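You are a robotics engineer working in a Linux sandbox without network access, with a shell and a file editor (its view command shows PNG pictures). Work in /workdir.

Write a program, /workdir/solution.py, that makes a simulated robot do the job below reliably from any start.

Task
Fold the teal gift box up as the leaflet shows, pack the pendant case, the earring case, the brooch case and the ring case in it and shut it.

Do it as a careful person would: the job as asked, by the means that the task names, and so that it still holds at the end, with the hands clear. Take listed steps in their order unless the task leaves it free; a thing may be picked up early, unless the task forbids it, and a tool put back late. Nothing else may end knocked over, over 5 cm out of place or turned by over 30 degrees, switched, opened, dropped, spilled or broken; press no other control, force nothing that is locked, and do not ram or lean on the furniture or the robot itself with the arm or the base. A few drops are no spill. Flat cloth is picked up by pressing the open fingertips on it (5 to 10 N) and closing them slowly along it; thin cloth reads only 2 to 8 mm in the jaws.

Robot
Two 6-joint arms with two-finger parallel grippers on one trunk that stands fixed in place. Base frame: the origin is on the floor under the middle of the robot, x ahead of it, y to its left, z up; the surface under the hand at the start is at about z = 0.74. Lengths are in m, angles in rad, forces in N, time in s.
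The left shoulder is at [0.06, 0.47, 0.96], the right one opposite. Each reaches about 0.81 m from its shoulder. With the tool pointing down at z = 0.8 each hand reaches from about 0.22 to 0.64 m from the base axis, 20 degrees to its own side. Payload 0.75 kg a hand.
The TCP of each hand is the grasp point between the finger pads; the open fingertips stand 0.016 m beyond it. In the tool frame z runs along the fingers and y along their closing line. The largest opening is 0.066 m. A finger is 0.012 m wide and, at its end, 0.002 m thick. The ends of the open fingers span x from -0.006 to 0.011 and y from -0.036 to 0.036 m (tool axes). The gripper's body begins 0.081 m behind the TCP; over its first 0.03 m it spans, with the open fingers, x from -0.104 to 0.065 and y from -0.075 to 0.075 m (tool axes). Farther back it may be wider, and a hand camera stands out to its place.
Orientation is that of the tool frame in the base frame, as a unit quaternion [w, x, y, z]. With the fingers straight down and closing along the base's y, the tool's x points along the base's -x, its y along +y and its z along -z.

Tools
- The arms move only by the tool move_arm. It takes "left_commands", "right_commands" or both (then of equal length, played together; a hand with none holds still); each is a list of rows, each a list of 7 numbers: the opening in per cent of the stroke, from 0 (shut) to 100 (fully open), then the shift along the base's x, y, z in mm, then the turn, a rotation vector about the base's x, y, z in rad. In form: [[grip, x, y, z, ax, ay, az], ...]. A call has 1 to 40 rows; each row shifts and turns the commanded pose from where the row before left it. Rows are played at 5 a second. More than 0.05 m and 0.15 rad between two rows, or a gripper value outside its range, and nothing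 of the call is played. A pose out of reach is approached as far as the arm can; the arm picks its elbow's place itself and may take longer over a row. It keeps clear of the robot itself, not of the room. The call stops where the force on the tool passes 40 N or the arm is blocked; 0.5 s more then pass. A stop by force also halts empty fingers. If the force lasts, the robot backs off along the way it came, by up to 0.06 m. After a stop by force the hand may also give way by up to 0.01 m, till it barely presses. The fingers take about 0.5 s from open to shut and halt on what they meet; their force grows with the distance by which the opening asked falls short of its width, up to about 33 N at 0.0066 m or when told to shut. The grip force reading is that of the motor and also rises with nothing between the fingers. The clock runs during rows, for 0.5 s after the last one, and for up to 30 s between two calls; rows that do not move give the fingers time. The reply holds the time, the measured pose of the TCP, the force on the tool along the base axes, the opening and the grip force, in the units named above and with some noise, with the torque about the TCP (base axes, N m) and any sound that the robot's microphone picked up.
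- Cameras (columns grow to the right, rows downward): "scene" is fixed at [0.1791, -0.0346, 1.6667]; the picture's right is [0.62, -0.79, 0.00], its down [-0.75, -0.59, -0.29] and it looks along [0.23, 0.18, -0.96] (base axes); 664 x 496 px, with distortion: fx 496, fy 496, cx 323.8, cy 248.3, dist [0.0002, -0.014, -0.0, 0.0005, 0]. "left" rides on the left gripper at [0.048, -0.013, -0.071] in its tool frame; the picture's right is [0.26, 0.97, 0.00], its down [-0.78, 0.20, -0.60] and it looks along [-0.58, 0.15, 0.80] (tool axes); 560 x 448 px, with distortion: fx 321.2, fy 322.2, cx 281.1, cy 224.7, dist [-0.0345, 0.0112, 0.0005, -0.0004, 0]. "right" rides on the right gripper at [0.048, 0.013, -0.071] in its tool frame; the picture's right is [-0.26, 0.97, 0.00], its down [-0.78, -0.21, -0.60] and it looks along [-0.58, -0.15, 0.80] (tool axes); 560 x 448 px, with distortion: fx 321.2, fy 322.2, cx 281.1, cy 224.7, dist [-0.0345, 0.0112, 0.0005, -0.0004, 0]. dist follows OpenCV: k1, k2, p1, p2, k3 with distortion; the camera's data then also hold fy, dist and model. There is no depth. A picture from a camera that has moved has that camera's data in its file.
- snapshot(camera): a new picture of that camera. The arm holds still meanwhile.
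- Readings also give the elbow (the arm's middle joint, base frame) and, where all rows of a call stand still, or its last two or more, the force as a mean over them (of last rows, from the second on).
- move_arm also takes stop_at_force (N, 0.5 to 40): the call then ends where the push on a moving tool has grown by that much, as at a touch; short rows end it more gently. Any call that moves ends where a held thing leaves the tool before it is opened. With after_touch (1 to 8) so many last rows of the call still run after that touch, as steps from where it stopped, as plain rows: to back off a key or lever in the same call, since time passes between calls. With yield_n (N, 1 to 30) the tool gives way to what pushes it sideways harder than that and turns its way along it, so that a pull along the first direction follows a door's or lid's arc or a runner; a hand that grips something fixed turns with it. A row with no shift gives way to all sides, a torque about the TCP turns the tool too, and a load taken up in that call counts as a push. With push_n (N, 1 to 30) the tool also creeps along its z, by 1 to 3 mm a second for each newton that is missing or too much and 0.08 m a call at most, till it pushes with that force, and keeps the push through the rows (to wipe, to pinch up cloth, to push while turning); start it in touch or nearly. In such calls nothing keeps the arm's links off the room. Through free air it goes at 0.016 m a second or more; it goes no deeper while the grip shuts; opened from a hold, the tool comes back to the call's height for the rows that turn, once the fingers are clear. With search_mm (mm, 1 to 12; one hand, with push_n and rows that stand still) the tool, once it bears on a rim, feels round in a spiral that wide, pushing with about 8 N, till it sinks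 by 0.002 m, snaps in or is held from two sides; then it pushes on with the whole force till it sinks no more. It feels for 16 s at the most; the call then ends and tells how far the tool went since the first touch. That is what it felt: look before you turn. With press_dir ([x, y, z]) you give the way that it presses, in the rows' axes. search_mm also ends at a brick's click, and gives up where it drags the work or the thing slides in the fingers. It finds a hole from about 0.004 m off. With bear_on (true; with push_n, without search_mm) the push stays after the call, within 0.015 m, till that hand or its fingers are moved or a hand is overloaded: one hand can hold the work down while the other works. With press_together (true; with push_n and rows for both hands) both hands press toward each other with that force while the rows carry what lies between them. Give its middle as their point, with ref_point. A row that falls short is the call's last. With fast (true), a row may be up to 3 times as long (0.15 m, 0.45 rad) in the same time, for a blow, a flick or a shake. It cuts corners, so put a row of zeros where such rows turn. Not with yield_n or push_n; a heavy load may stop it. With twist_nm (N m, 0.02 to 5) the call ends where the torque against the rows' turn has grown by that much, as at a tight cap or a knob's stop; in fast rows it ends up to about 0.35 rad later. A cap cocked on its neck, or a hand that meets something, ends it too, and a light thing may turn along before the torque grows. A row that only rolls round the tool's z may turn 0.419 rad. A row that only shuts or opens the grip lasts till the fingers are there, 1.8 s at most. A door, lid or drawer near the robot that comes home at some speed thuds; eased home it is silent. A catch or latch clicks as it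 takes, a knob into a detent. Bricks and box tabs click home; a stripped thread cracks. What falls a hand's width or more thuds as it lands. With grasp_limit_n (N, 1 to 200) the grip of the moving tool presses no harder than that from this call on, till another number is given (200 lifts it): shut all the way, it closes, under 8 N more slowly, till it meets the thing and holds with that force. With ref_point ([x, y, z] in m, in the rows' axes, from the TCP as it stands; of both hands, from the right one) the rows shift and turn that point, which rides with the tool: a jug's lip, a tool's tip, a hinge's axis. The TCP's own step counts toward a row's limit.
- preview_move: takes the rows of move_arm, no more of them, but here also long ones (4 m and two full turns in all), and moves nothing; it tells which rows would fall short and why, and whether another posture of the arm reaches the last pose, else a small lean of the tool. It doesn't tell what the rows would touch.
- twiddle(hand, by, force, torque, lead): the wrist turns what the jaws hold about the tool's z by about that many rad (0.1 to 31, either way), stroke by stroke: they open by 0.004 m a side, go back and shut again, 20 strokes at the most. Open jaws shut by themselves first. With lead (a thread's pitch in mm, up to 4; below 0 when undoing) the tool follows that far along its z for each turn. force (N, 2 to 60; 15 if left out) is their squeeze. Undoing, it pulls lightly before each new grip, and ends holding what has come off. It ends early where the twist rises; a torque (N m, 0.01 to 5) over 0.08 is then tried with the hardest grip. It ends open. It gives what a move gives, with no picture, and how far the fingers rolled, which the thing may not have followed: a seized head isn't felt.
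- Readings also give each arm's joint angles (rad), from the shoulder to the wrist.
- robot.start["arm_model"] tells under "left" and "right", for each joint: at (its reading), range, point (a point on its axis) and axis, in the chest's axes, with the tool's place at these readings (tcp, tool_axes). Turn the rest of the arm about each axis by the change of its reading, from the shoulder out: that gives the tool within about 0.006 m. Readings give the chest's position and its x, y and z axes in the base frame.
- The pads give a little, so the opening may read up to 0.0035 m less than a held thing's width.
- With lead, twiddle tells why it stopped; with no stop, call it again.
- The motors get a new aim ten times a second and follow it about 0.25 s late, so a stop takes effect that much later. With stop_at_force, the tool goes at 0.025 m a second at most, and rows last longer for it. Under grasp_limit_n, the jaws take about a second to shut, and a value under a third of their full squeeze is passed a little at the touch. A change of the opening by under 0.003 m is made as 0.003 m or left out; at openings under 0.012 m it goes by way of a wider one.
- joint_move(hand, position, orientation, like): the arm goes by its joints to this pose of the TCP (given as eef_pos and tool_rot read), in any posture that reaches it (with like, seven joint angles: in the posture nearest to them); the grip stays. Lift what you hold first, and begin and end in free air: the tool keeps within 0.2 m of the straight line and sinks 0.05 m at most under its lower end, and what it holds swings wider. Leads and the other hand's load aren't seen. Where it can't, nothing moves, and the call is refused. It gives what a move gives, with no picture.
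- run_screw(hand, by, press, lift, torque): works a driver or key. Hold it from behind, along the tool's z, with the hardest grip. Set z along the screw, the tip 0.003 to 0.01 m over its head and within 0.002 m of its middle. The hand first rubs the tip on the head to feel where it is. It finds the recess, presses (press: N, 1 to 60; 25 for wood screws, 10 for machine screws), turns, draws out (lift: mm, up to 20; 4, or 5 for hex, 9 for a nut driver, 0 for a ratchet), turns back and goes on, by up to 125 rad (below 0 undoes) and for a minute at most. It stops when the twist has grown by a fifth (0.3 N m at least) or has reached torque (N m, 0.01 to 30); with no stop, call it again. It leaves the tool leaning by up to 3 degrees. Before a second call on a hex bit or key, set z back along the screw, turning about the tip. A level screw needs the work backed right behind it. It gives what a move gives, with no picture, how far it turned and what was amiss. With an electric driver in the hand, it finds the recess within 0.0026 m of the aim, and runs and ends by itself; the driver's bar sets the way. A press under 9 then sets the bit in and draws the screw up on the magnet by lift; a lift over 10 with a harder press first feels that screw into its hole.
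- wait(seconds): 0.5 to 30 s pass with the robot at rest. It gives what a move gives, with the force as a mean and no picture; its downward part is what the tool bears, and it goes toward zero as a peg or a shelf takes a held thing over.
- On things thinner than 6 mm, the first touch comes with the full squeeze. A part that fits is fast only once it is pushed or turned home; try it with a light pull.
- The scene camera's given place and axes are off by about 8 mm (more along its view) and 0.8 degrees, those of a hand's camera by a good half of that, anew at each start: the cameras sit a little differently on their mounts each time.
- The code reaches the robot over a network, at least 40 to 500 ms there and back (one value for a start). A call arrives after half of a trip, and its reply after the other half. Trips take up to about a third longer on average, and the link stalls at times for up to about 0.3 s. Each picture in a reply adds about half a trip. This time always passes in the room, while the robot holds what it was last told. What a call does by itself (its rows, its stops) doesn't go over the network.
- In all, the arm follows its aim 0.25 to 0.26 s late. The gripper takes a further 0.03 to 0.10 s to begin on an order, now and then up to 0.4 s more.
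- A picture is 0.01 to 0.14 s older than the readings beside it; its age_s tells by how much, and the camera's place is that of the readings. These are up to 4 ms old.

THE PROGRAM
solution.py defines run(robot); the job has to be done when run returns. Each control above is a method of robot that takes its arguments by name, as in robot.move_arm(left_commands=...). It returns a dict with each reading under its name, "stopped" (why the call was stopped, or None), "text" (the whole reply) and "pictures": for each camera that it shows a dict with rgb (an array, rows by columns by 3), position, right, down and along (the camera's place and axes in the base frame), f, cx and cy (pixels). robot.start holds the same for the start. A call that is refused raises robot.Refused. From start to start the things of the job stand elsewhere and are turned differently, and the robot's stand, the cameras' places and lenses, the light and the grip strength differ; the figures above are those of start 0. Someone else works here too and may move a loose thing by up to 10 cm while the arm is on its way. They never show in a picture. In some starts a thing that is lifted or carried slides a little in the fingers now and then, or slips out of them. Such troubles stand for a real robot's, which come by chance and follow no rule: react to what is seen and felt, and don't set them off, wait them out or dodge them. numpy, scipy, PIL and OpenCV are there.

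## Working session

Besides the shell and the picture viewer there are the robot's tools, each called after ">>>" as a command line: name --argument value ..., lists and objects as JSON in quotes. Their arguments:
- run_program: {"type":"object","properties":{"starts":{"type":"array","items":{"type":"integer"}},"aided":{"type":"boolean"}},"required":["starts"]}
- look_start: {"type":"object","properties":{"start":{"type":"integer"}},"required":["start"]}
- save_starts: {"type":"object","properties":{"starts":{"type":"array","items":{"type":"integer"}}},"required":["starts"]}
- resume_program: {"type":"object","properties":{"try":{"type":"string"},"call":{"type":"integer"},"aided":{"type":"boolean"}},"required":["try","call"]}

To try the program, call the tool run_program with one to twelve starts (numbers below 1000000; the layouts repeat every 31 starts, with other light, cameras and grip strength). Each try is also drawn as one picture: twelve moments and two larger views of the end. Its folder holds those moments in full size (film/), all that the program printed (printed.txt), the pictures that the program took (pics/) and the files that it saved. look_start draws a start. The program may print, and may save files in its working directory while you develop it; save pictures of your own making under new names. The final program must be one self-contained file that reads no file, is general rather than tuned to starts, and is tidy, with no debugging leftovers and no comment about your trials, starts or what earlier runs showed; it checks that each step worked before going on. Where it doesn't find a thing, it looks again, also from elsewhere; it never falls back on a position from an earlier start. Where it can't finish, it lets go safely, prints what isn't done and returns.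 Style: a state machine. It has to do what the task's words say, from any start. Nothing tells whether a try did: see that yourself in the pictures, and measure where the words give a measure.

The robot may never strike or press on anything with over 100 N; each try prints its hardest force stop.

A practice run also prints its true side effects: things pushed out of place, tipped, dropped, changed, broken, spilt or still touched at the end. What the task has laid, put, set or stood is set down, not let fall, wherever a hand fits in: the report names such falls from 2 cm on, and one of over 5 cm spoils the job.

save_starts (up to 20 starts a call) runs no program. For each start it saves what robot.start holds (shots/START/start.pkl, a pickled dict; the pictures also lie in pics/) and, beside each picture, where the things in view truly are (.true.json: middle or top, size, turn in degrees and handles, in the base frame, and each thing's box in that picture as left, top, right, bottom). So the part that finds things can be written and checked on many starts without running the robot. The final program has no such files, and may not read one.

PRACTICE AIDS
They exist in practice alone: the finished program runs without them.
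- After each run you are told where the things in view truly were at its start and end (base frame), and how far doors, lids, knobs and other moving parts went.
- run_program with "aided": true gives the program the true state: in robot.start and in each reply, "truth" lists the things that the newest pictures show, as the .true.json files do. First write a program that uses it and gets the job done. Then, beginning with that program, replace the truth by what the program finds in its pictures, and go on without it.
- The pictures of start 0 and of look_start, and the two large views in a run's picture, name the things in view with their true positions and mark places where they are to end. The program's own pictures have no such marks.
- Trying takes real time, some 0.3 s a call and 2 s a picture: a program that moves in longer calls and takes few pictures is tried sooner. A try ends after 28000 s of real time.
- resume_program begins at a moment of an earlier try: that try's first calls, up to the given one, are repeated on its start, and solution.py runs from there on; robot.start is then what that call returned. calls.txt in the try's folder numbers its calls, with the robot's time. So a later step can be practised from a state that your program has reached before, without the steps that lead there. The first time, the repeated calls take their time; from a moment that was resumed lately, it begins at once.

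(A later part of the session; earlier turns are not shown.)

```bash
cd /workdir; cat src/g_steps.py
```

```text
# ---------------------------------------------------------------- folding

HOLD = 15.0                                # how hard the other hand bears on the blank, in N
# How hard a lifting hand bears down, pinches, and pushes toward the hinge, in N.
LIFT_PRESS, LIFT_SQUEEZE, LIFT_THRUST = 22.0, 10.0, 6.0
PITCHES = degrees(0, -15, 15, -30, 30, cost=0.006)
DWELL = 4.0                                # how long a crease is kept bent for it to take its set, in s
CREASED = 30 * DEG                         # the inner wall's crease has been broken if it rests at more than this
# For each kind of panel: how far it is bent, and the least angle at which it has to rest afterwards.
BENDS = {"side": (149, 75), "ear": (152, 72), "front": (80, 25), "wing": (163, 86), "flap": (112, 42), "back": (91, 18)}


def set_after(angle):
    """The angle that a crease springs back to after it was bent this far."""
    return 0.6 * angle - 4 * DEG


def holding(strokes, xs, ys, z=3, wall=None):
    """The holds on a grid of spots (in mm) that stay clear of the card while these strokes fold it."""
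    return holds_on(product(xs, ys, [z]), [key.angles for key in strokes[0].keys], wall) if strokes else []


def holding_sides(strokes, angles):
    """Such holds on the side walls, which an arm reaches from farther off than the floor."""
    holds, leans = [], degrees(0) if is_latched(angles) else degrees(0, 10, best=-10)
    for wall in standing_walls(angles)[:2] if strokes else ():
        card = np.concatenate([card_points(key.angles, set(PANELS) - {wall}) for key in strokes[0].keys])
        clamps = choices(partial(clamp_keys, wall), angles, [wall], u=millimetres(0, -25, 25, -49, 49), lean=leans,
                         pitch=degrees(0, -22, 22, -42, 42, cost=0.001), flip=FLIPS)
        holds += [hold for hold in clamps if clearance(hold.poses[0], hold.keys[0].opening, card, card) > 4 * MM]
    return holds


def expect(belief, **angles):
    for name, angle in angles.items():
        belief.guess(name, angle, 8 * DEG)


def lifting(crease, angles):
    flat = [name for name in PANELS if angles.get(name, 0.0) < 7 * DEG]
    shift = 35 if kind_of(crease) == "side" else 15
    strokes = choices(partial(lift_keys, crease), angles, flat, u=millimetres(0, -shift, shift),
                      pitch=degrees(0, -15, 15, -30, 30, cost=0.01), flip=FLIPS)
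    return Task(f"lift the {crease}", [crease], strokes, [], lift)


def level(rig, side, stroke):
    """Rock the standing hand till its weight is just passing to the outer finger. Returns the keys with that tilt."""
    hand, flip = rig.hands[side], stroke.make.args[-1]
    tilt, step, bore = 0.0, 1.2 * DEG, set()
    while step > 0.4 * DEG and abs(tilt) < 5 * DEG:
        rig.bear(side, LIFT_PRESS)
        finger = INNER if flip * rig.pose(side)[:3, 0] @ hand.torque > 0.05 else OUTER
        bore.add(finger)
        step /= len(bore)
        tilt += finger * step
        keys = stroke.make(rig.belief.angles(), tilt - 0.15 * DEG)
        follow(rig, side, pushing(keys[2:3], hand.push), 0.025)
    return keys


def lift(rig, plan):
    side, hand, crease = plan.side, rig.hands[plan.side], plan.task.creases[0]
    make_way(rig, side, rig.belief.box() @ plan.stroke.poses[0])
    keys = reach_for(rig, side, plan.stroke)
    follow(rig, side, keys[1:2])
    rig.settle(side)
    follow(rig, side, keys[2:3] + pushing(keys[2:3], -0.8 * LIFT_PRESS * EZ), 0.025)
    keys = level(rig, side, plan.stroke)
    rig.bear(side, LIFT_PRESS)
    follow(rig, side, pushing(keys[3:4], hand.push), 0.025)
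    if rig.grip(side, 0.0, grasp_limit_n=LIFT_SQUEEZE) > keys[3].opening - 0.012:
        push = np.clip(hand.push[2], -LIFT_PRESS - 6, -LIFT_PRESS + 1) * EZ - LIFT_THRUST * fold_frame(crease, {})[:3, 0]
        follow(rig, side, pushing(shut_on(keys[3:-2]), push), 0.03)
    rig.grip(side, hand.width + 3.5 * MM, grasp_limit_n=200)
    follow(rig, side, keys[-2:], 0.04)
    rig.belief.disturb(6 * MM)
    expect(rig.belief, **{crease: 15 * DEG})


def sweeping(creases, angles):
    crease, kind = creases[0], kind_of(creases[0])
    shift, away = 30 if kind in ("side", "front") else 15, np.sign(PANELS[crease].axis[1])
    strokes = choices(partial(sweep_keys, creases, BENDS[kind][0] * DEG), angles, creases,
                      u=millimetres(0, -shift, shift), lean=degrees(22, 32, best=28), pitch=PITCHES, flip=FLIPS)
    spots = {"side": (away * np.array([58, 25]), (0, -42, 42, -85, 85)), "front": ((0, -40, 40), (0, 40)),
             "wing": (away * np.array([50, 10]), (150, 180, 210)), "flap": ((0, -30, 30), (120, 140))}[kind]
    holds = holding(strokes, *spots) + (holding_sides(strokes, angles) if kind == "front" else [])
    return Task(f"fold the {crease} up", list(creases[::2]), strokes, [holds], sweep)


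def sweep(rig, plan):
    side, crease = plan.side, plan.task.creases[0]
    press(rig, OTHER[side], plan.holds[0], HOLD)
    keys = reach_for(rig, side, plan.stroke)
    rest = set_after(keys[-1].angles[crease])
    follow(rig, side, [keys[1]._replace(pose=shifted(keys[1].pose, 5 * MM * EZ))])
    rig.settle(side)
    follow_held(rig, side, keys[1:], 0.04)
    rig.wait(DWELL)
    follow_held(rig, side, pushing([key for key in keys[:1:-1] if key.angles[crease] > rest - 15 * DEG], NO_PUSH), 0.06)
    rig.back_off(side, 0.045)
    unpress(rig, OTHER[side])
    expect(rig.belief, **{crease: rest})
    for name in borne_by([crease]):
        rig.belief.loosen(name, 5 * DEG)


def twisting(ear, angles):
    strokes = choices(partial(ear_keys, ear, BENDS["ear"][0] * DEG), angles, [ear, PANELS[ear].parent],
                      pitch=degrees(0, -15, 15), flip=FLIPS)
    holds = holding(strokes, (0, -62, 62), (-135, -88, 0, 88, 130)) + holding_sides(strokes, angles)
    return Task(f"fold the {ear} in", [ear], strokes, [holds], partial(bend, 12.0, HOLD, DWELL))


def righting(wall, angles):
    strokes = choices(partial(wall_keys, wall), angles, [wall], u=millimetres(0, -20, 20),
                      pitch=degrees(0, -25, 25, -45, 45), flip=FLIPS)
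    return Task(f"stand the {wall} upright", [wall], strokes, [], partial(bend, 18.0, 0.0, DWELL))


def crimping(angles):
    strokes = choices(crimp_keys, angles, ROLL, u=millimetres(0, -30, 30), pitch=PITCHES, flip=FLIPS)
    return Task("crease the inner wall", ["inner", "front"], strokes, [], partial(bend, 200.0, 0.0, DWELL))


def raising(angles):
    wings = ["left wing", "right wing"]
    strokes = choices(back_keys, angles, wings, wing=dict.fromkeys(wings, 0.0), along=millimetres(155, 170, best=170),
                      lean=degrees(0, 15), share={0.3: 0.05, 0.5: 0.0}, flip=FLIPS)
    holds = holding(strokes, (0, -55, 55), RIM[1:2], RIM[2], "front")
    for hold in holds:                         # held by its front rim alone, the box may tip
        hold.cost += 0.2
    holds += holding(strokes, (0, -45, 45), [-28]) + holding_sides(strokes, angles)
    return Task("raise the back wall", ["back", "lid"], strokes, [holds], partial(bend, 8.0, 25.0, 0.5))


def bend(squeeze, force, dwell, rig, plan):
    """Take a panel by its faces, carry it through the stroke and back to where its crease will rest, and let go."""
    side, crease = plan.side, plan.task.creases[0]
    if plan.holds:
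        press(rig, OTHER[side], plan.holds[0], force)
    else:
        make_way(rig, side, rig.belief.box() @ plan.stroke.poses[0])
    keys = reach_for(rig, side, plan.stroke)
    turning = np.argmax([key.angles[crease] for key in keys]) + 1
    follow(rig, side, keys[:2])
    if rig.grip(side, 0.0, grasp_limit_n=squeeze) > 7 * MM:
        raise Trouble(f"the fingers did not close on the {crease}")
    follow(rig, side, shut_on(keys[2:turning]), 0.06)
    rig.wait(dwell)
    follow(rig, side, shut_on(keys[turning:]), 0.08)
    rig.grip(side, keys[0].opening, grasp_limit_n=200)
    rig.back_off(side, 0.04)
    if plan.holds:
        unpress(rig, OTHER[side])
    rig.belief.disturb(3 * MM)
    expect(rig.belief, **{name: keys[-1].angles[name] for name in plan.task.creases})


def rolling(angles):
    ears = ["left front ear", "right front ear"]
    strokes = choices(roll_keys, angles, [*ROLL, *ears], u=millimetres(0, -15, 15, -30, 30, -45, 45, cost=0.002),
                      lean=degrees(32, best=32), pitch=PITCHES, flip=FLIPS)
    on_top = holds_on(product((-68, 68), [-60], [46.5]), [strokes[0].keys[-1].angles], "front") if strokes else []
    holds = holding(strokes, (0, -25, 25), [48]) + holding_sides(strokes, angles)
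    return Task("fold the inner wall down", ["front", "inner"], strokes, [holds, on_top], roll)


def roll(rig, plan):
    """Roll the front over its ears, pinch it and latch it; if it does not latch, let it unroll gently."""
    side, other, belief = plan.side, OTHER[plan.side], rig.belief
    press(rig, other, plan.holds[0], 18.0)
    keys = reach_for(rig, side, plan.stroke)
    follow_held(rig, side, keys[1:7], 0.04)
    follow_held(rig, side, keys[7:], 0.012)
    if pinch(rig, side) and latch(rig, side, plan.holds[1]):
        rig.grip(side, FORK)
        rig.back_off(side, 0.05)
        belief.lock_front()
    else:
        if not rig.holder:
            press(rig, other, plan.holds[0], 18.0, look=False)
        follow(rig, side, pushing(keys[::-1], NO_PUSH), 0.06)
        expect(belief, front=46 * DEG, top=18 * DEG, inner=56 * DEG)
    unpress(rig, other)
    belief.disturb(5 * MM)


def pinch(rig, side):
    """Squeeze the rolled wall flat; each time the fingers ease off they sink to a better hold.

    Returns whether they have come to the width of both walls and an ear.
    """
    width = rig.grip(side, 0.0)
    for _ in range(4):
        rig.grip(side, width + 5 * MM)
        width = rig.grip(side, 0.0)
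        if width < 10 * MM:
            break
    return 7 * MM < width < 10 * MM


def latch(rig, side, hold):
    """The other hand presses on the wall top while this one pinches by fits. Returns whether the tabs clicked home."""
    other, rig.sounds = OTHER[side], ""
    expect(rig.belief, front=SQUARE, top=58 * DEG, inner=122 * DEG)
    unpress(rig, other)
    press(rig, other, hold, 24.0, look=False)
    for force in (24, 24, 27, 27, 30, 30, 30):
        rig.bear(other, force)
        rig.grip(side, 13 * MM)
        rig.grip(side, 0.0)
        if rig.sounds.count("click") >= 2:
            return True
    unpress(rig, other)
    return False


def step_for(crease, angles):
    """What has to be done next to a crease, as a maker of that task; None if it is folded."""
    kind, angle = kind_of(crease), angles[crease]
    creases = ROLL if kind == "front" else (crease,)
    raised = sum(angles[name] for name in creases)
    if kind == "front" and angles["inner"] > CREASED and raised > 65 * DEG:
        return None if is_latched(angles) else partial(rolling, angles)
    if angle >= BENDS[kind][1] * DEG:
        return partial(crimping, angles) if kind == "front" else None
    if kind == "side" and any(angles[ear] > 30 * DEG for ear in borne_by([crease])[1:]):
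        return None if is_latched(angles) else partial(righting, crease, angles)
    if kind == "ear":
        return partial(twisting, crease, angles)
    if kind == "back":
        return partial(raising, angles)
    return partial(lifting, creases[-1], angles) if raised < 6 * DEG else partial(sweeping, creases, angles)


FOLDS = [("left side", "right side"), ("left front ear", "right front ear", "left back ear", "right back ear"),
         ("front",), ("left wing", "right wing", "flap"), ("back",)]


def folding_steps(angles):
    """The steps that are open in the first stage of the folding that is not done."""
    for stage in FOLDS:
        steps = [step for step in (step_for(crease, angles) for crease in stage) if step]
        if steps:
            return steps
    return []


# ---------------------------------------------------------------- packing

AHEAD = np.array([0.4, -0.12])             # where to look for a case first when none has been seen


def case_frame(rig, name):
    """Where a case was last seen, in the box or outside it."""
    return rig.belief.box() @ rig.belief.packed[name] if name in rig.belief.packed else placed(rig.room.cases[name])


def spot_cases(rig, picture, names, reach=0.14, least=0.8, near=None):
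    """Look for cases near a point, or where they were last seen, and note where they are. Returns those found.

    A case that is right where it is expected need only show with the least score.
    """
    belief, room, found = rig.belief, rig.room, []
    for name in names:
        last = place_of(case_frame(rig, name)) if name in (*belief.packed, *room.cases) else None
        expected = last if near is None else near
        place, score = find_case(belief, picture, name, *((AHEAD, 0.36) if expected is None else (expected, reach)))
        moved = np.linalg.norm(place[:2] - expected[:2]) if score and expected is not None else np.inf
        if score > np.interp(moved, (0.006, 0.025), (least, 0.88)):
            period = SQUARE if CASES[name][0] == CASES[name][1] else np.pi
            place[2] -= 0 if last is None else period * np.round((place[2] - last[2]) / period)
            in_box = inverse(belief.box()) @ placed(place)
            belief.packed.pop(name, None)
            if lies_inside(name, in_box):
                belief.packed[name] = in_box
            else:
                room.cases[name] = place
            found.append(name)
        elif score > 0.3:
            room.hints[name].append((score, place))
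    room.measure()
    return found


def locate(rig, name):
    """Find a case: from above for a first try, else with the hands' cameras at one likely spot after another."""
    room, visited = rig.room, []
    loose = [other for other in CASES if other not in rig.belief.packed]
    room.hints.clear()
    if name in spot_cases(rig, overlook(rig), loose) and not rig.tried[f"pack the {name}"]:
        return
    for _ in range(8):
        hints = [place for _, place in sorted(room.hints[name], key=lambda hint: -hint[0])[:2]]
        spots = [room.cases.get(name), *hints, *room.cases.values(), AHEAD, rig.belief["place"],
                 *(AHEAD + 0.15 * radial(angle)[:2] for angle in np.arange(4) * SQUARE)]
        near = max((spot[:2] for spot in spots if spot is not None),
                   key=lambda spot: min([0.03] + [np.linalg.norm(spot - other) for other in visited]))
        visited.append(near)
        for picture in islice(views_of(rig, np.r_[near, TABLE_Z + CASE_TOP], ("right", "left"), (0, 25)), 2):
            spot_cases(rig, picture, [other for other in loose if other not in (name, *room.cases)])
            if spot_cases(rig, picture, [name], 0.2, 0.66, near):
                return
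    raise Trouble(f"the {name} is not to be seen")


class Transfer(Stroke):
    """One way to pack a case: how the fingers come down round it, how they hold it, and where it goes."""

    def __init__(self, pick, grasp, slot, *how):
        super().__init__(partial(setting_keys, slot, grasp), *how)
        self.pick, self.grasp, self.slot = pick, grasp, slot


def free_slots(name, packed):
    """The frames for a case in the free quarters of the box: near its middle, but clear of these points."""
    half, slots = CASES[name], []
    shifts = np.array(list(product((0, 4, 8, 12, 16), (0, 2, 4)))) * MM
    for quarter in product((-1, 1), repeat=2):
        spots = INSIDE_MIDDLE + quarter * (shifts + (half[0] + 7 * MM, 23.5 * MM))
        gaps = (abs(packed[:, :2] - spots[:, None]) - half).max(axis=2)
        beside = np.where(packed[:, 1] * quarter[1] > 0.01, gaps, np.inf).min(axis=1, initial=0.014)
        gaps = gaps.min(axis=1, initial=7 * MM)
        merit = np.where(abs(spots[:, 0]) + half[0] < INSIDE[0] - 7 * MM, gaps + beside - 0.2 * shifts.sum(axis=1), -1)
        if gaps[merit.argmax()] > 2 * MM:
            slots += [frame(turn(yaw * EZ), (*spots[merit.argmax()], 0))
                      for yaw in np.arange(0, 4, 1 if half[0] == half[1] else 2) * SQUARE]
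    return slots


def packing(rig, name):
    belief, angles, case = rig.belief, rig.belief.angles(), case_frame(rig, name)
    packed = np.reshape([case_points(other, at) for other, at in belief.packed.items() if other != name], (-1, 3))
    in_box, slots = np.r_[card_points(angles, CREASES), packed], free_slots(name, packed)
    around = np.concatenate([carry(belief.box(), in_box)] + [
        case_points(other, placed(at)) for other, at in rig.room.cases.items() if other not in (name, *belief.packed)])
    strokes, spare = [], (3 if name in belief.packed else 7) * MM
    pitches, skews = degrees(0, -15, 15, -28, 28, -40, 40), degrees(0, -22, 22, cost=0.01)
    for axis, pitch, skew, flip in product((0, 1), pitches, skews, FLIPS):
        grasp = grasp_key(name, axis, pitch, flip)
        needed = grasp.opening / np.cos(skew) + 0.015 * abs(np.tan(skew))
        pick = Key(frame(turn(skew * EZ)) @ grasp.pose, min(needed + spare, STROKE))
        pose = case @ pick.pose
        sides = [side for side in SIDES if rig.hands[side].chain.room(rig.solve(side, pose)) > 0.1]
        if (sides and needed < STROKE and rig.room.hand_fits(hand_corners(pose, 0)[:8 * len(PALM)])
                and clearance(pose, pick.opening, around, around) > 0):
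            strokes += [Transfer(pick, grasp, slot, angles, pitches[pitch] + skews[skew], sides) for slot in slots
                        if clearance(slot @ grasp.pose, grasp.opening, in_box, in_box) > -0.5 * MM]
    return Task(f"pack the {name}", [], strokes, [], partial(pack, name))


def repacking(rig):
    """Makers of the tasks that set a packed case anew because it is in the lid's way, as far as a hand gets at it."""
    makers = [partial(packing, rig, name) for name, at in rig.belief.packed.items()
              if is_in_the_way(name, at) and len(rig.tried[f"pack the {name}"]) < 4]
    return [make for make in makers if best_plan(rig, make(), rig.belief.box()[None]).stroke]


def bring(rig, side, pose):
    """Carry a case, which hangs below the fingers, to a pose: well above the walls if the arm reaches so high."""
    try:
        rig.travel(side, pose, margin=0.05)
    except NoWay:
        rig.travel(side, pose, margin=0.02)


def pack(name, rig, plan):
    side, belief, before = plan.side, rig.belief, case_frame(rig, name)
    pick, grasp = plan.stroke.pick, plan.stroke.grasp

    def over_case(height):
        return rig.within_reach(side, shifted(case_frame(rig, name) @ pick.pose, height * EZ))

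    park(rig, OTHER[side])
    rig.travel(side, over_case(0.06), STROKE)
    if not spot_cases(rig, rig.picture(side), [name], 0.02, 0.42) or gap(before, case_frame(rig, name))[1] > 0.3:
        raise Trouble(f"the {name} has moved")
    rig.move(side, Key(over_case(0.022), pick.opening))
    rig.settle(side)
    rig.move(side, over_case(0), speed=0.04)
    if rig.pose(side)[2, 3] > rig.aim(side)[2, 3] + 7 * MM:
        rig.move(side, over_case(0.04))
        raise Trouble(f"the fingers came down on the {name}")
    if abs(rig.grip(side, 0.0) - grasp.opening + 7.5 * MM) > 4.5 * MM:
        raise Trouble(f"the fingers missed the {name}")
    try:
        belief.loaded = side
        bring(rig, side, rig.within_reach(side, belief.box() @ plan.stroke.poses[0]))
        confirm(rig, side)
        slide = find_slide(belief, rig.picture(side), name, grasp.pose)
        keys = shut_on(setting_keys(plan.stroke.slot @ frame(pos=-slide), grasp, belief.angles()))
        follow(rig, side, keys[:1])
        rig.settle(side)
        follow(rig, side, keys[1:] + [keys[-1]._replace(push=-3 * EZ)], 0.04)
    except Trouble:
        if rig.hands[side].width > grasp.opening / 2:
            bring(rig, side, over_case(0))
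        raise
    finally:
        belief.loaded = None
    rig.move(side, Key(rig.aim(side), 0.0))
    rig.grip(side, grasp.opening)
    follow(rig, side, [key._replace(opening=grasp.opening) for key in keys[::-1]])
    belief.packed[name] = plan.stroke.slot
    check_packed(rig, side, list(CASES)[::-1] if len(belief.packed) == len(CASES) else [name])


def check_packed(rig, side, names):
    """See these cases in the box; one that does not show there counts as loose again."""
    belief = rig.belief
    while names:
        name = names[0]
        for picture in views_of(rig, (belief.box() @ belief.packed[name])[:3, 3], (side, OTHER[side]), (0, 25)):
            found = spot_cases(rig, picture, names, 0.03, 0.55) if take_in(belief, picture) is not None else []
            names = [other for other in names if other not in found]
            if name in found:
                break
        else:
            del belief.packed[names.pop(0)]


# ---------------------------------------------------------------- shutting

def shutting(angles):
    strokes = choices(lid_keys, angles, COVER, u=millimetres(0), lean=degrees(28, best=28), pitch=PITCHES, flip=FLIPS)
    fronts = choices(front_keys, angles, PANELS, u=millimetres(0), lean=degrees(38, 46, best=40), pitch=PITCHES,
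                     flip=FLIPS)
    passing = np.concatenate([card_points({**angles, "back": SQUARE, "lid": lid * DEG}, ["flap"]) for lid in (35, 42, 50)])
    spare = [clearance(hold.poses[0], 0.0, passing, passing) for hold in fronts]
    for hold, room in zip(fronts, spare):
        hold.cost += 25 * max(0, 8 * MM - room)
    fronts = [hold for hold, room in zip(fronts, spare) if room > 0]
    return Task("shut the lid", ["lid", "back", "flap"], strokes, [fronts], shut)


class LidHand:
    """The hand that has carried the lid over, up to this key, and now bears on it."""

    def __init__(self, rig, side, key, flip):
        self.rig, self.side, self.key, self.box = rig, side, key, rig.belief.box()
        self.finger, self.start = TIP + INNER * flip * key.opening / 2 * EY, key.angles["lid"]

    def felt(self):
        """The lid's angle, by where the finger on it has got to."""
        hinge = inverse(self.box @ fold_frame("lid", self.key.angles))
        now, meant = (carry(hinge @ pose, self.finger) for pose in (self.rig.pose(self.side), self.box @ self.key.pose))
        return self.key.angles["lid"] + np.arctan2(now[1], now[0]) - np.arctan2(meant[1], meant[0])

    def at(self, angle, down, forward):
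        """Its key, in the base frame, for the lid at this angle and these forces on it."""
        key = lowered(self.key, angle + self.key.angles["lid"] - self.start, np.array([0, -forward, -down]))
        return Key(self.box @ key.pose, key.opening, self.box[:3, :3] @ key.push)


def shut(rig, plan):
    """One hand brings the lid over; the other holds the box meanwhile, then folds the flap in behind the front wall.

    The first hand leaves by the way it came, so that a lid which springs open again is let up gently.
    """
    belief, side, front, hold = rig.belief, plan.side, OTHER[plan.side], plan.holds[0]
    press(rig, front, hold, 22.0)
    keys = plan.stroke.make(belief.angles())[:-1]
    rig.travel(side, belief.box() @ keys[0].pose, keys[0].opening)
    follow(rig, side, keys[1:-2])
    follow(rig, front, [Key(shifted(hold.poses[0], np.array(way) * MM), 0.0) for way in (0, (0, -8, 8), (0, -40, 35))])
    follow(rig, side, keys[-2:], 0.04)
    hand = LidHand(rig, side, keys[-1], plan.stroke.make.args[-1])
    rig.lid_pressed = any(tuck(rig, hand, hold) for _ in range(3))
    if rig.lid_pressed:
        expect(belief, back=88 * DEG, lid=93 * DEG, flap=87 * DEG)
        rig.lid_pressed = not rig.move(side, hand.at(88 * DEG, 12, 3), hand.at(93 * DEG, 15, 3), speed=0.02)
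    else:
        expect(belief, **SPRUNG)
    off = hand.box[:3, :3] @ (0, 0.003, 0.008)
    rig.move(side, rig.aim(side), shifted(rig.aim(side), off), speed=0.02)
    rig.move(side, *[shifted(hand.box @ key.pose, off) for key in keys[:-7:-1]], speed=0.06)
    rig.back_off(side, 0.04)
    belief.disturb(4 * MM)


def tuck(rig, hand, hold):
    """Fold the flap in and press the lid down behind the fingers. Returns whether the lid came; if not, it is let up."""
    belief, front = rig.belief, OTHER[hand.side]
    for name, angle, spread in (("back", SQUARE, 1), ("lid", hand.felt(), 3), ("flap", belief.angle("flap"), 4),
                                ("left back ear", SQUARE, 1), ("right back ear", SQUARE, 1)):
        belief.guess(name, angle, spread * DEG)
    belief.disturb(4 * MM)
    take_in(belief, rig.picture(front), searches=[(0.0, 0.0)])
    angles = belief.angles()
    back, lid, flap = (angles[name] for name in COVER)
    hand.start, bias = lid, lid - hand.felt()

    def on_flap(lid_angle, flap_angle):
        return tuck_keys([(back, lid_angle, flap_angle)], *hold.make.args, angles)[0]

    def together(key, angle, down):
        rig.move_both({front: on_box(rig, [key]), hand.side: [hand.at(angle, down, key.push[1])]}, 0.025)

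    key, out = on_flap(lid, flap), panel_frames(np.eye(4), angles)["flap"][:3, :3] @ -EZ
    follow(rig, front, [Key(shifted(key.pose, way), 0.0) for way in (0.012 * out - 0.02 * EY, 0.006 * out)], 0.06)
    rig.settle(front)
    for i, stage in enumerate(np.linspace((lid, flap), (lid + 3 * DEG, 115 * DEG), 6)):
        key = on_flap(*stage)
        together(key, *((lid, 4) if i < 2 else (lid - 1.5 * DEG, 0)))
    drop = carry(key.pose, TIP)[2] - 48 * MM
    key = key._replace(pose=shifted(key.pose, (0, -0.15 * drop, -drop)), push=key.push - 1.5 * EZ)
    together(key, lid + 0.4 * DEG * drop / MM - 2 * DEG, 0)
    for force in (6, 10, 14):
        together(key, 80 * DEG, force)
        if hand.felt() + bias > 73 * DEG:
            break
    came = hand.felt() + bias > 70 * DEG
    if not came:
        together(key, lid - 4 * DEG, 0)
    together(Key(shifted(key.pose, (0, -0.014, 0.003)), 0.0), *((81 * DEG, 8) if came else (lid, 0)))
    follow(rig, front, [Key(shifted(key.pose, (0, -0.05, 0.035)), 0.0)])
    return came


def seating(angles):
    spots = [carry(panel_frames(np.eye(4), angles)["lid"], (x * MM, 0.205, 0)) / MM for x in (0, -30, 30)]
    return Task("press the lid home", ["lid", "back", "flap"], holds_on(spots, [angles]), [], seat)


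def seat(rig, plan):
    """Press on a lid whose flap is in, and follow it down."""
    key = plan.stroke.keys[0]
    press(rig, plan.side, plan.stroke, 5.0)
    follow(rig, plan.side, [Key(shifted(key.pose, (0.044 - carry(key.pose, TIP)[2]) * EZ), 0.0, -10 * EZ)], 0.02)
    rig.lid_pressed = True
    unpress(rig, plan.side)
    expect(rig.belief, lid=93 * DEG)
```

```bash
cd /workdir; cat src/f_acts.py
```

```text
# ---------------------------------------------------------------- looking

SIGHT = {"left": unit([-0.72, 0.15, 0.68]), "right": unit([-0.72, -0.15, 0.68])}    # clear of the fingers, tool axes
LENS = np.array([0.048, 0.0, -0.071])
SURE = 0.05                                # the lead from which a crease's angle counts as seen


def view_poses(rig, side, target, distances, leans=(0, 25, 45)):
    """(pose, joints) from which this hand's camera sees a point, with room all round the hand."""
    chain, card, found = rig.hands[side].chain, rig.belief.card(), []
    home = np.arctan2(*(chain.shoulder - target)[1::-1])
    for distance, lean, veer, spin in product(distances, leans, (0, -60, 60), range(0, 360, 60)):
        if lean or not veer:
            rot = (turn((home + veer * DEG) * EZ) @ turn(lean * DEG * EY) @ turn(spin * DEG * EZ) @ turn(40 * DEG * EY)
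                   @ DOWN)
            pose = frame(rot, target - rot @ (LENS + distance * SIGHT[side]))
            q = chain.joints(pose)
            corners = hand_corners(pose, STROKE)
            if (chain.room(q) > 0.2 and corners[:, 2].min() > TABLE_Z + 0.06 and rig.room.hand_fits(corners - 0.02 * EX)
                    and clearance(pose, STROKE, card, card) > 0.015):
                found.append((pose, q))
    return found


def park(rig, *sides):
    rig.play({side: rig.route(side, parking(side)) for side in sides if gap(rig.aim(side), parking(side))[0] > 0.01})


def make_way(rig, side, *poses):
    """Park the other hand if it is near any of these poses or the way there."""
    other, path = OTHER[side], [rig.aim(side), *poses]
    spots = [between(a, b, share) for a, b in zip(path, path[1:]) for share in (0.33, 0.67, 1)]
    swept = np.concatenate([hand_balls(shifted(spot, z * EZ), STROKE) for spot in spots for z in (0, 0.08)])
    if balls_apart(swept, hand_balls(rig.aim(other), STROKE)) < 0.08:
        park(rig, other)


def look_from(rig, side, poses):
    """Bring a hand to the first of these poses that it can get to. Returns its picture, or None."""
    for pose in poses:
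        with suppress(NoWay):
            make_way(rig, side, pose)
            rig.travel(side, pose, STROKE, margin=0.03)
            return rig.picture(side)
    return None


def views_of(rig, target, sides=SIDES, leans=(0, 25, 45)):
    """Pictures of a point, each from another place: by the hands' cameras, and at last from above."""
    lenses = []
    for side in (*sides, *sides):
        views = [(pose, q) for pose, q in view_poses(rig, side, target, (0.2, 0.26), leans)
                 if all(np.linalg.norm(carry(pose, LENS) - lens) > 0.09 for lens in lenses)]
        views.sort(key=lambda view: np.linalg.norm((view[1] - rig.hands[side].q) * (2, 2, 2, 1, 1, 0.6)))
        picture = look_from(rig, side, [pose for pose, _ in views[:4]])
        if picture:
            lenses.append(carry(rig.aim(side), LENS))
            yield picture
    park(rig, *SIDES)
    yield rig.picture("scene")


def fit_creases(belief, picture, creases, sure):
    """Fit the box with some creases read afresh. Returns which of them showed, or None if the picture disagrees."""
    for _ in range(2):
        start, readings = belief.state(), {}
        if creases:
            belief.fit_box(picture, borne_by(creases))
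            readings = belief.scan(picture, creases)
        shown = [name for name, (_, lead, _) in readings.items() if lead > sure]
        anew = {name: angle for name, (angle, _, news) in readings.items() if name in shown or news > SURE}
        scanned = belief.box()
        belief.restore(start)
        for name, angle in with_top(anew).items():
            belief.guess(name, angle, (10 if name not in shown else 6 if name in ROLL[1:] else 3) * DEG)
        if not belief.fit_box(picture):
            break
        if not anew or gap(scanned, belief.box())[0] < 3 * MM:
            counts = {name: belief.agreement(picture, borne_by([name])) for name in creases}
            if any(counts[name][0] < 0.45 * counts[name][1] for name in anew):
                break
            return [name for name, (good, count) in counts.items() if name in shown
                    or (good >= max(15, 0.8 * count) and belief.spread(name)[0] < 2 * DEG and name not in ROLL)]
        place = belief["place"]
        belief.restore(start)
        belief.guess("place", place, [3 * MM, 3 * MM, 0.02])
    return None


def take_in(belief, picture, creases=(), searches=((0.025, 15 * DEG), (0.125, 45 * DEG)), sure=SURE):
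    """Bring the box's estimate up to date. Returns which of some creases showed, or None if the box did not."""
    before, box = belief.state(), belief.box()
    for reach in (None, *searches):
        if reach:
            belief.search([picture], reach)
        shown = fit_creases(belief, picture, creases, sure)
        if shown is not None and (is_near(box, belief.box(), 0.04, 20 * DEG) or belief.agreement(picture, PANELS)[0] > 50):
            return shown
        belief.restore(before)
    return None


def examine(rig, creases, side="left"):
    """Look at the box until it is found and the first of these creases shows; each further view settles it more."""
    belief, found = rig.belief, False
    target = carry(belief.box(), card_points(belief.angles(), creases[:1] or ["floor"]).mean(axis=0))
    for count, picture in enumerate(views_of(rig, target, (side, OTHER[side]), (25, 45)), 1):
        shown = take_in(belief, picture, creases, sure=SURE / count)
        found |= shown is not None
        if shown is not None and set(creases[:1]) <= set(shown):
            break
    if not found:
        raise Trouble("the box is not to be seen")


def confirm(rig, side):
    """Before touching the box: see from close by, or else from farther off, that it lies where it was."""
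    belief, before, here = rig.belief, rig.belief.box(), rig.aim(side)
    belief.disturb(1.5 * MM)
    if take_in(belief, rig.picture(side), searches=()) is None:
        with suppress(NoWay):
            rig.move(side, rig.within_reach(side, shifted(here, 0.08 * EZ)))
        if (take_in(belief, rig.picture(side), searches=()) is None and take_in(belief, rig.picture("scene")) is None
                and take_in(belief, rig.picture(OTHER[side]), searches=()) is None):
            raise Trouble("the box is not to be seen")
    if not is_near(before, belief.box(), 0.015, 6 * DEG):
        raise Trouble("the box has moved")
    rig.move(side, here)


def survey(rig, side, count):
    """Pictures of the blank from postures as unlike as can be, which show the arm's own errors."""
    middle, views = rig.belief.box()[:3, 3], []
    toward = unit((rig.hands[side].chain.shoulder - middle) * (1, 1, 0))
    for aside in (0, 0.05, 0.1):
        if len(views) < 4 * count:
            views += view_poses(rig, side, middle + aside * toward, (0.22, 0.30))
    taken, chosen = [rig.hands[side].q], []
    for _ in range(min(count, len(views))):
        pose, q = max(views, key=lambda view: min(np.linalg.norm((view[1] - q) * (2, 2, 2, 1, 1.5, 0.6)) for q in taken))
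        taken.append(q)
        chosen.append((pose, q))
    while chosen:
        pose, _ = chosen.pop(int(np.argmin([abs(q - rig.hands[side].q).max() for _, q in chosen])))
        yield from filter(None, [look_from(rig, side, [pose])])


def overlook(rig):
    """With the hands out of the way, see the box and what stands around it from above. Returns the picture."""
    park(rig, *SIDES)
    picture = rig.picture("scene")
    if take_in(rig.belief, picture) is not None:
        rig.room.see(rig.belief, picture)
    return picture


# ---------------------------------------------------------------- touching the box

def on_box(rig, keys):
    box = rig.belief.box()
    return [Key(box @ key.pose, key.opening, box[:3, :3] @ key.push) for key in keys]


def shut_on(keys):
    return [key._replace(opening=0.0) for key in keys]


def pushing(keys, push):
    return [key._replace(push=push) for key in keys]


def follow(rig, side, keys, speed=0.05, **options):
    """Play keys that are given in the box frame."""
    stopped = rig.move(side, *on_box(rig, keys), speed=speed, **options)
    if stopped:
        raise Trouble(f"the {side} hand was stopped: {stopped}")


def follow_held(rig, side, keys, speed):
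    """Play keys while the other hand, which bears on the box, pushes against them."""
    track, holder = rig.track(side, on_box(rig, keys), speed), rig.hands[OTHER[side]]
    stopped = rig.play({side: track,
                        holder.side: [(holder.goal, 0.0, (-0.6, -0.6, 0) * push + holder.push * EZ) for *_, push in track]})
    if stopped:
        raise Trouble(f"the {side} hand was stopped: {stopped}")


def reach_for(rig, side, stroke):
    """Bring a hand to the start of a stroke and look from there. Returns the keys for the box as it is seen."""
    rig.travel(side, rig.belief.box() @ stroke.keys[0].pose, stroke.keys[0].opening)
    confirm(rig, side)
    return stroke.make(rig.belief.angles())


def press(rig, side, hold, force, look=True):
    """Bear down on the box: with the shut fingers, or, where the hold has them open, by a wall that they pinch."""
    key = hold.keys[0]

    def over(height):
        return rig.within_reach(side, lifted(rig.belief.box() @ key.pose, height))

    if look:
        make_way(rig, side, over(0))
        rig.travel(side, over(0.04), STROKE)
        confirm(rig, side)
    rig.travel(side, over(0.04), key.opening)
    rig.move(side, over(0.018 if key.opening else 0.007))
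    if key.opening or key.pose[2, 3] > 0.04:   # the top of a wall is narrow
        rig.settle(side)
    rig.holder, rig.hold = side, key
    if key.opening:
        follow(rig, side, [key], 0.04)
        if rig.grip(side, 0.0, grasp_limit_n=18) < 0.3 * MM:
            raise Trouble("the fingers missed the wall")
    follow(rig, side, shut_on([key, key._replace(push=-force * EZ)]), 0.03)
    rig.bear(side, force)
    rig.belief.disturb(2 * MM)


def unpress(rig, side):
    if rig.holder and rig.hold.opening:
        rig.move(side, rig.aim(side))
        rig.grip(side, rig.hold.opening, grasp_limit_n=200)
    rig.holder = None
    rig.move(side, rig.aim(side), *(rig.within_reach(side, lifted(rig.aim(side), h)) for h in (0.018, 0.05)))
    rig.belief.disturb(2 * MM)


def haul(rig, way):
    """Slide the box through these places: by a standing wall if it has one, else under the pressing fingers."""
    belief = rig.belief
    while way:
        angles, boxes = belief.angles(), placed([belief["place"], *way])
        walls = standing_walls(angles)
        grips = [grip for wall in walls
                 for grip in choices(partial(wall_keys, wall), angles, [wall, *ROLL], u=millimetres(0, -30, 30),
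                                     pitch=degrees(0, -25, 25, -45, 45), flip=FLIPS)]
        options = []
        for grip, side in product(grips or holds_on(product([0], (0, -45, 45), [3]), [angles]), SIDES):
            ease, chain = grip.ease(rig, side, boxes), rig.hands[side].chain
            steady = np.r_[True, abs(np.diff(chain.joints(boxes @ grip.poses[-1]), axis=0)).max(axis=1) < 1]
            span = np.cumprod(np.isfinite(ease) & steady).sum()
            options.append((span, ease[:span].min(initial=1), side, grip))
        span, _, side, grip = max(options, key=lambda option: option[:2])
        if span < 2:
            raise Trouble("no hand can slide the box")
        make_way(rig, side, *(boxes[:span] @ grip.poses[-1]))
        if grips:
            keys = reach_for(rig, side, grip)
            follow(rig, side, keys)
            if rig.grip(side, 0.0, grasp_limit_n=15) < 0.5 * MM:
                raise Trouble("the fingers missed the wall")
            rig.move(side, *[shifted(box @ keys[-1].pose, MM * EZ) for box in boxes[1:span]], speed=0.06)
            rig.grip(side, FORK, grasp_limit_n=200)
            rig.back_off(side, 0.04)
        else:
            press(rig, side, grip, 6.0)
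            rig.move(side, *[Key(box @ grip.poses[0], 0.0, -6 * EZ) for box in boxes[1:span]], speed=0.05)
            unpress(rig, side)
        belief.guess("place", way[span - 2], [5 * MM, 5 * MM, 0.05])
        examine(rig, [], side)
        way = way[span - 1:] if is_near(belief.box(), boxes[span - 1], 0.025, 12 * DEG) else []
```

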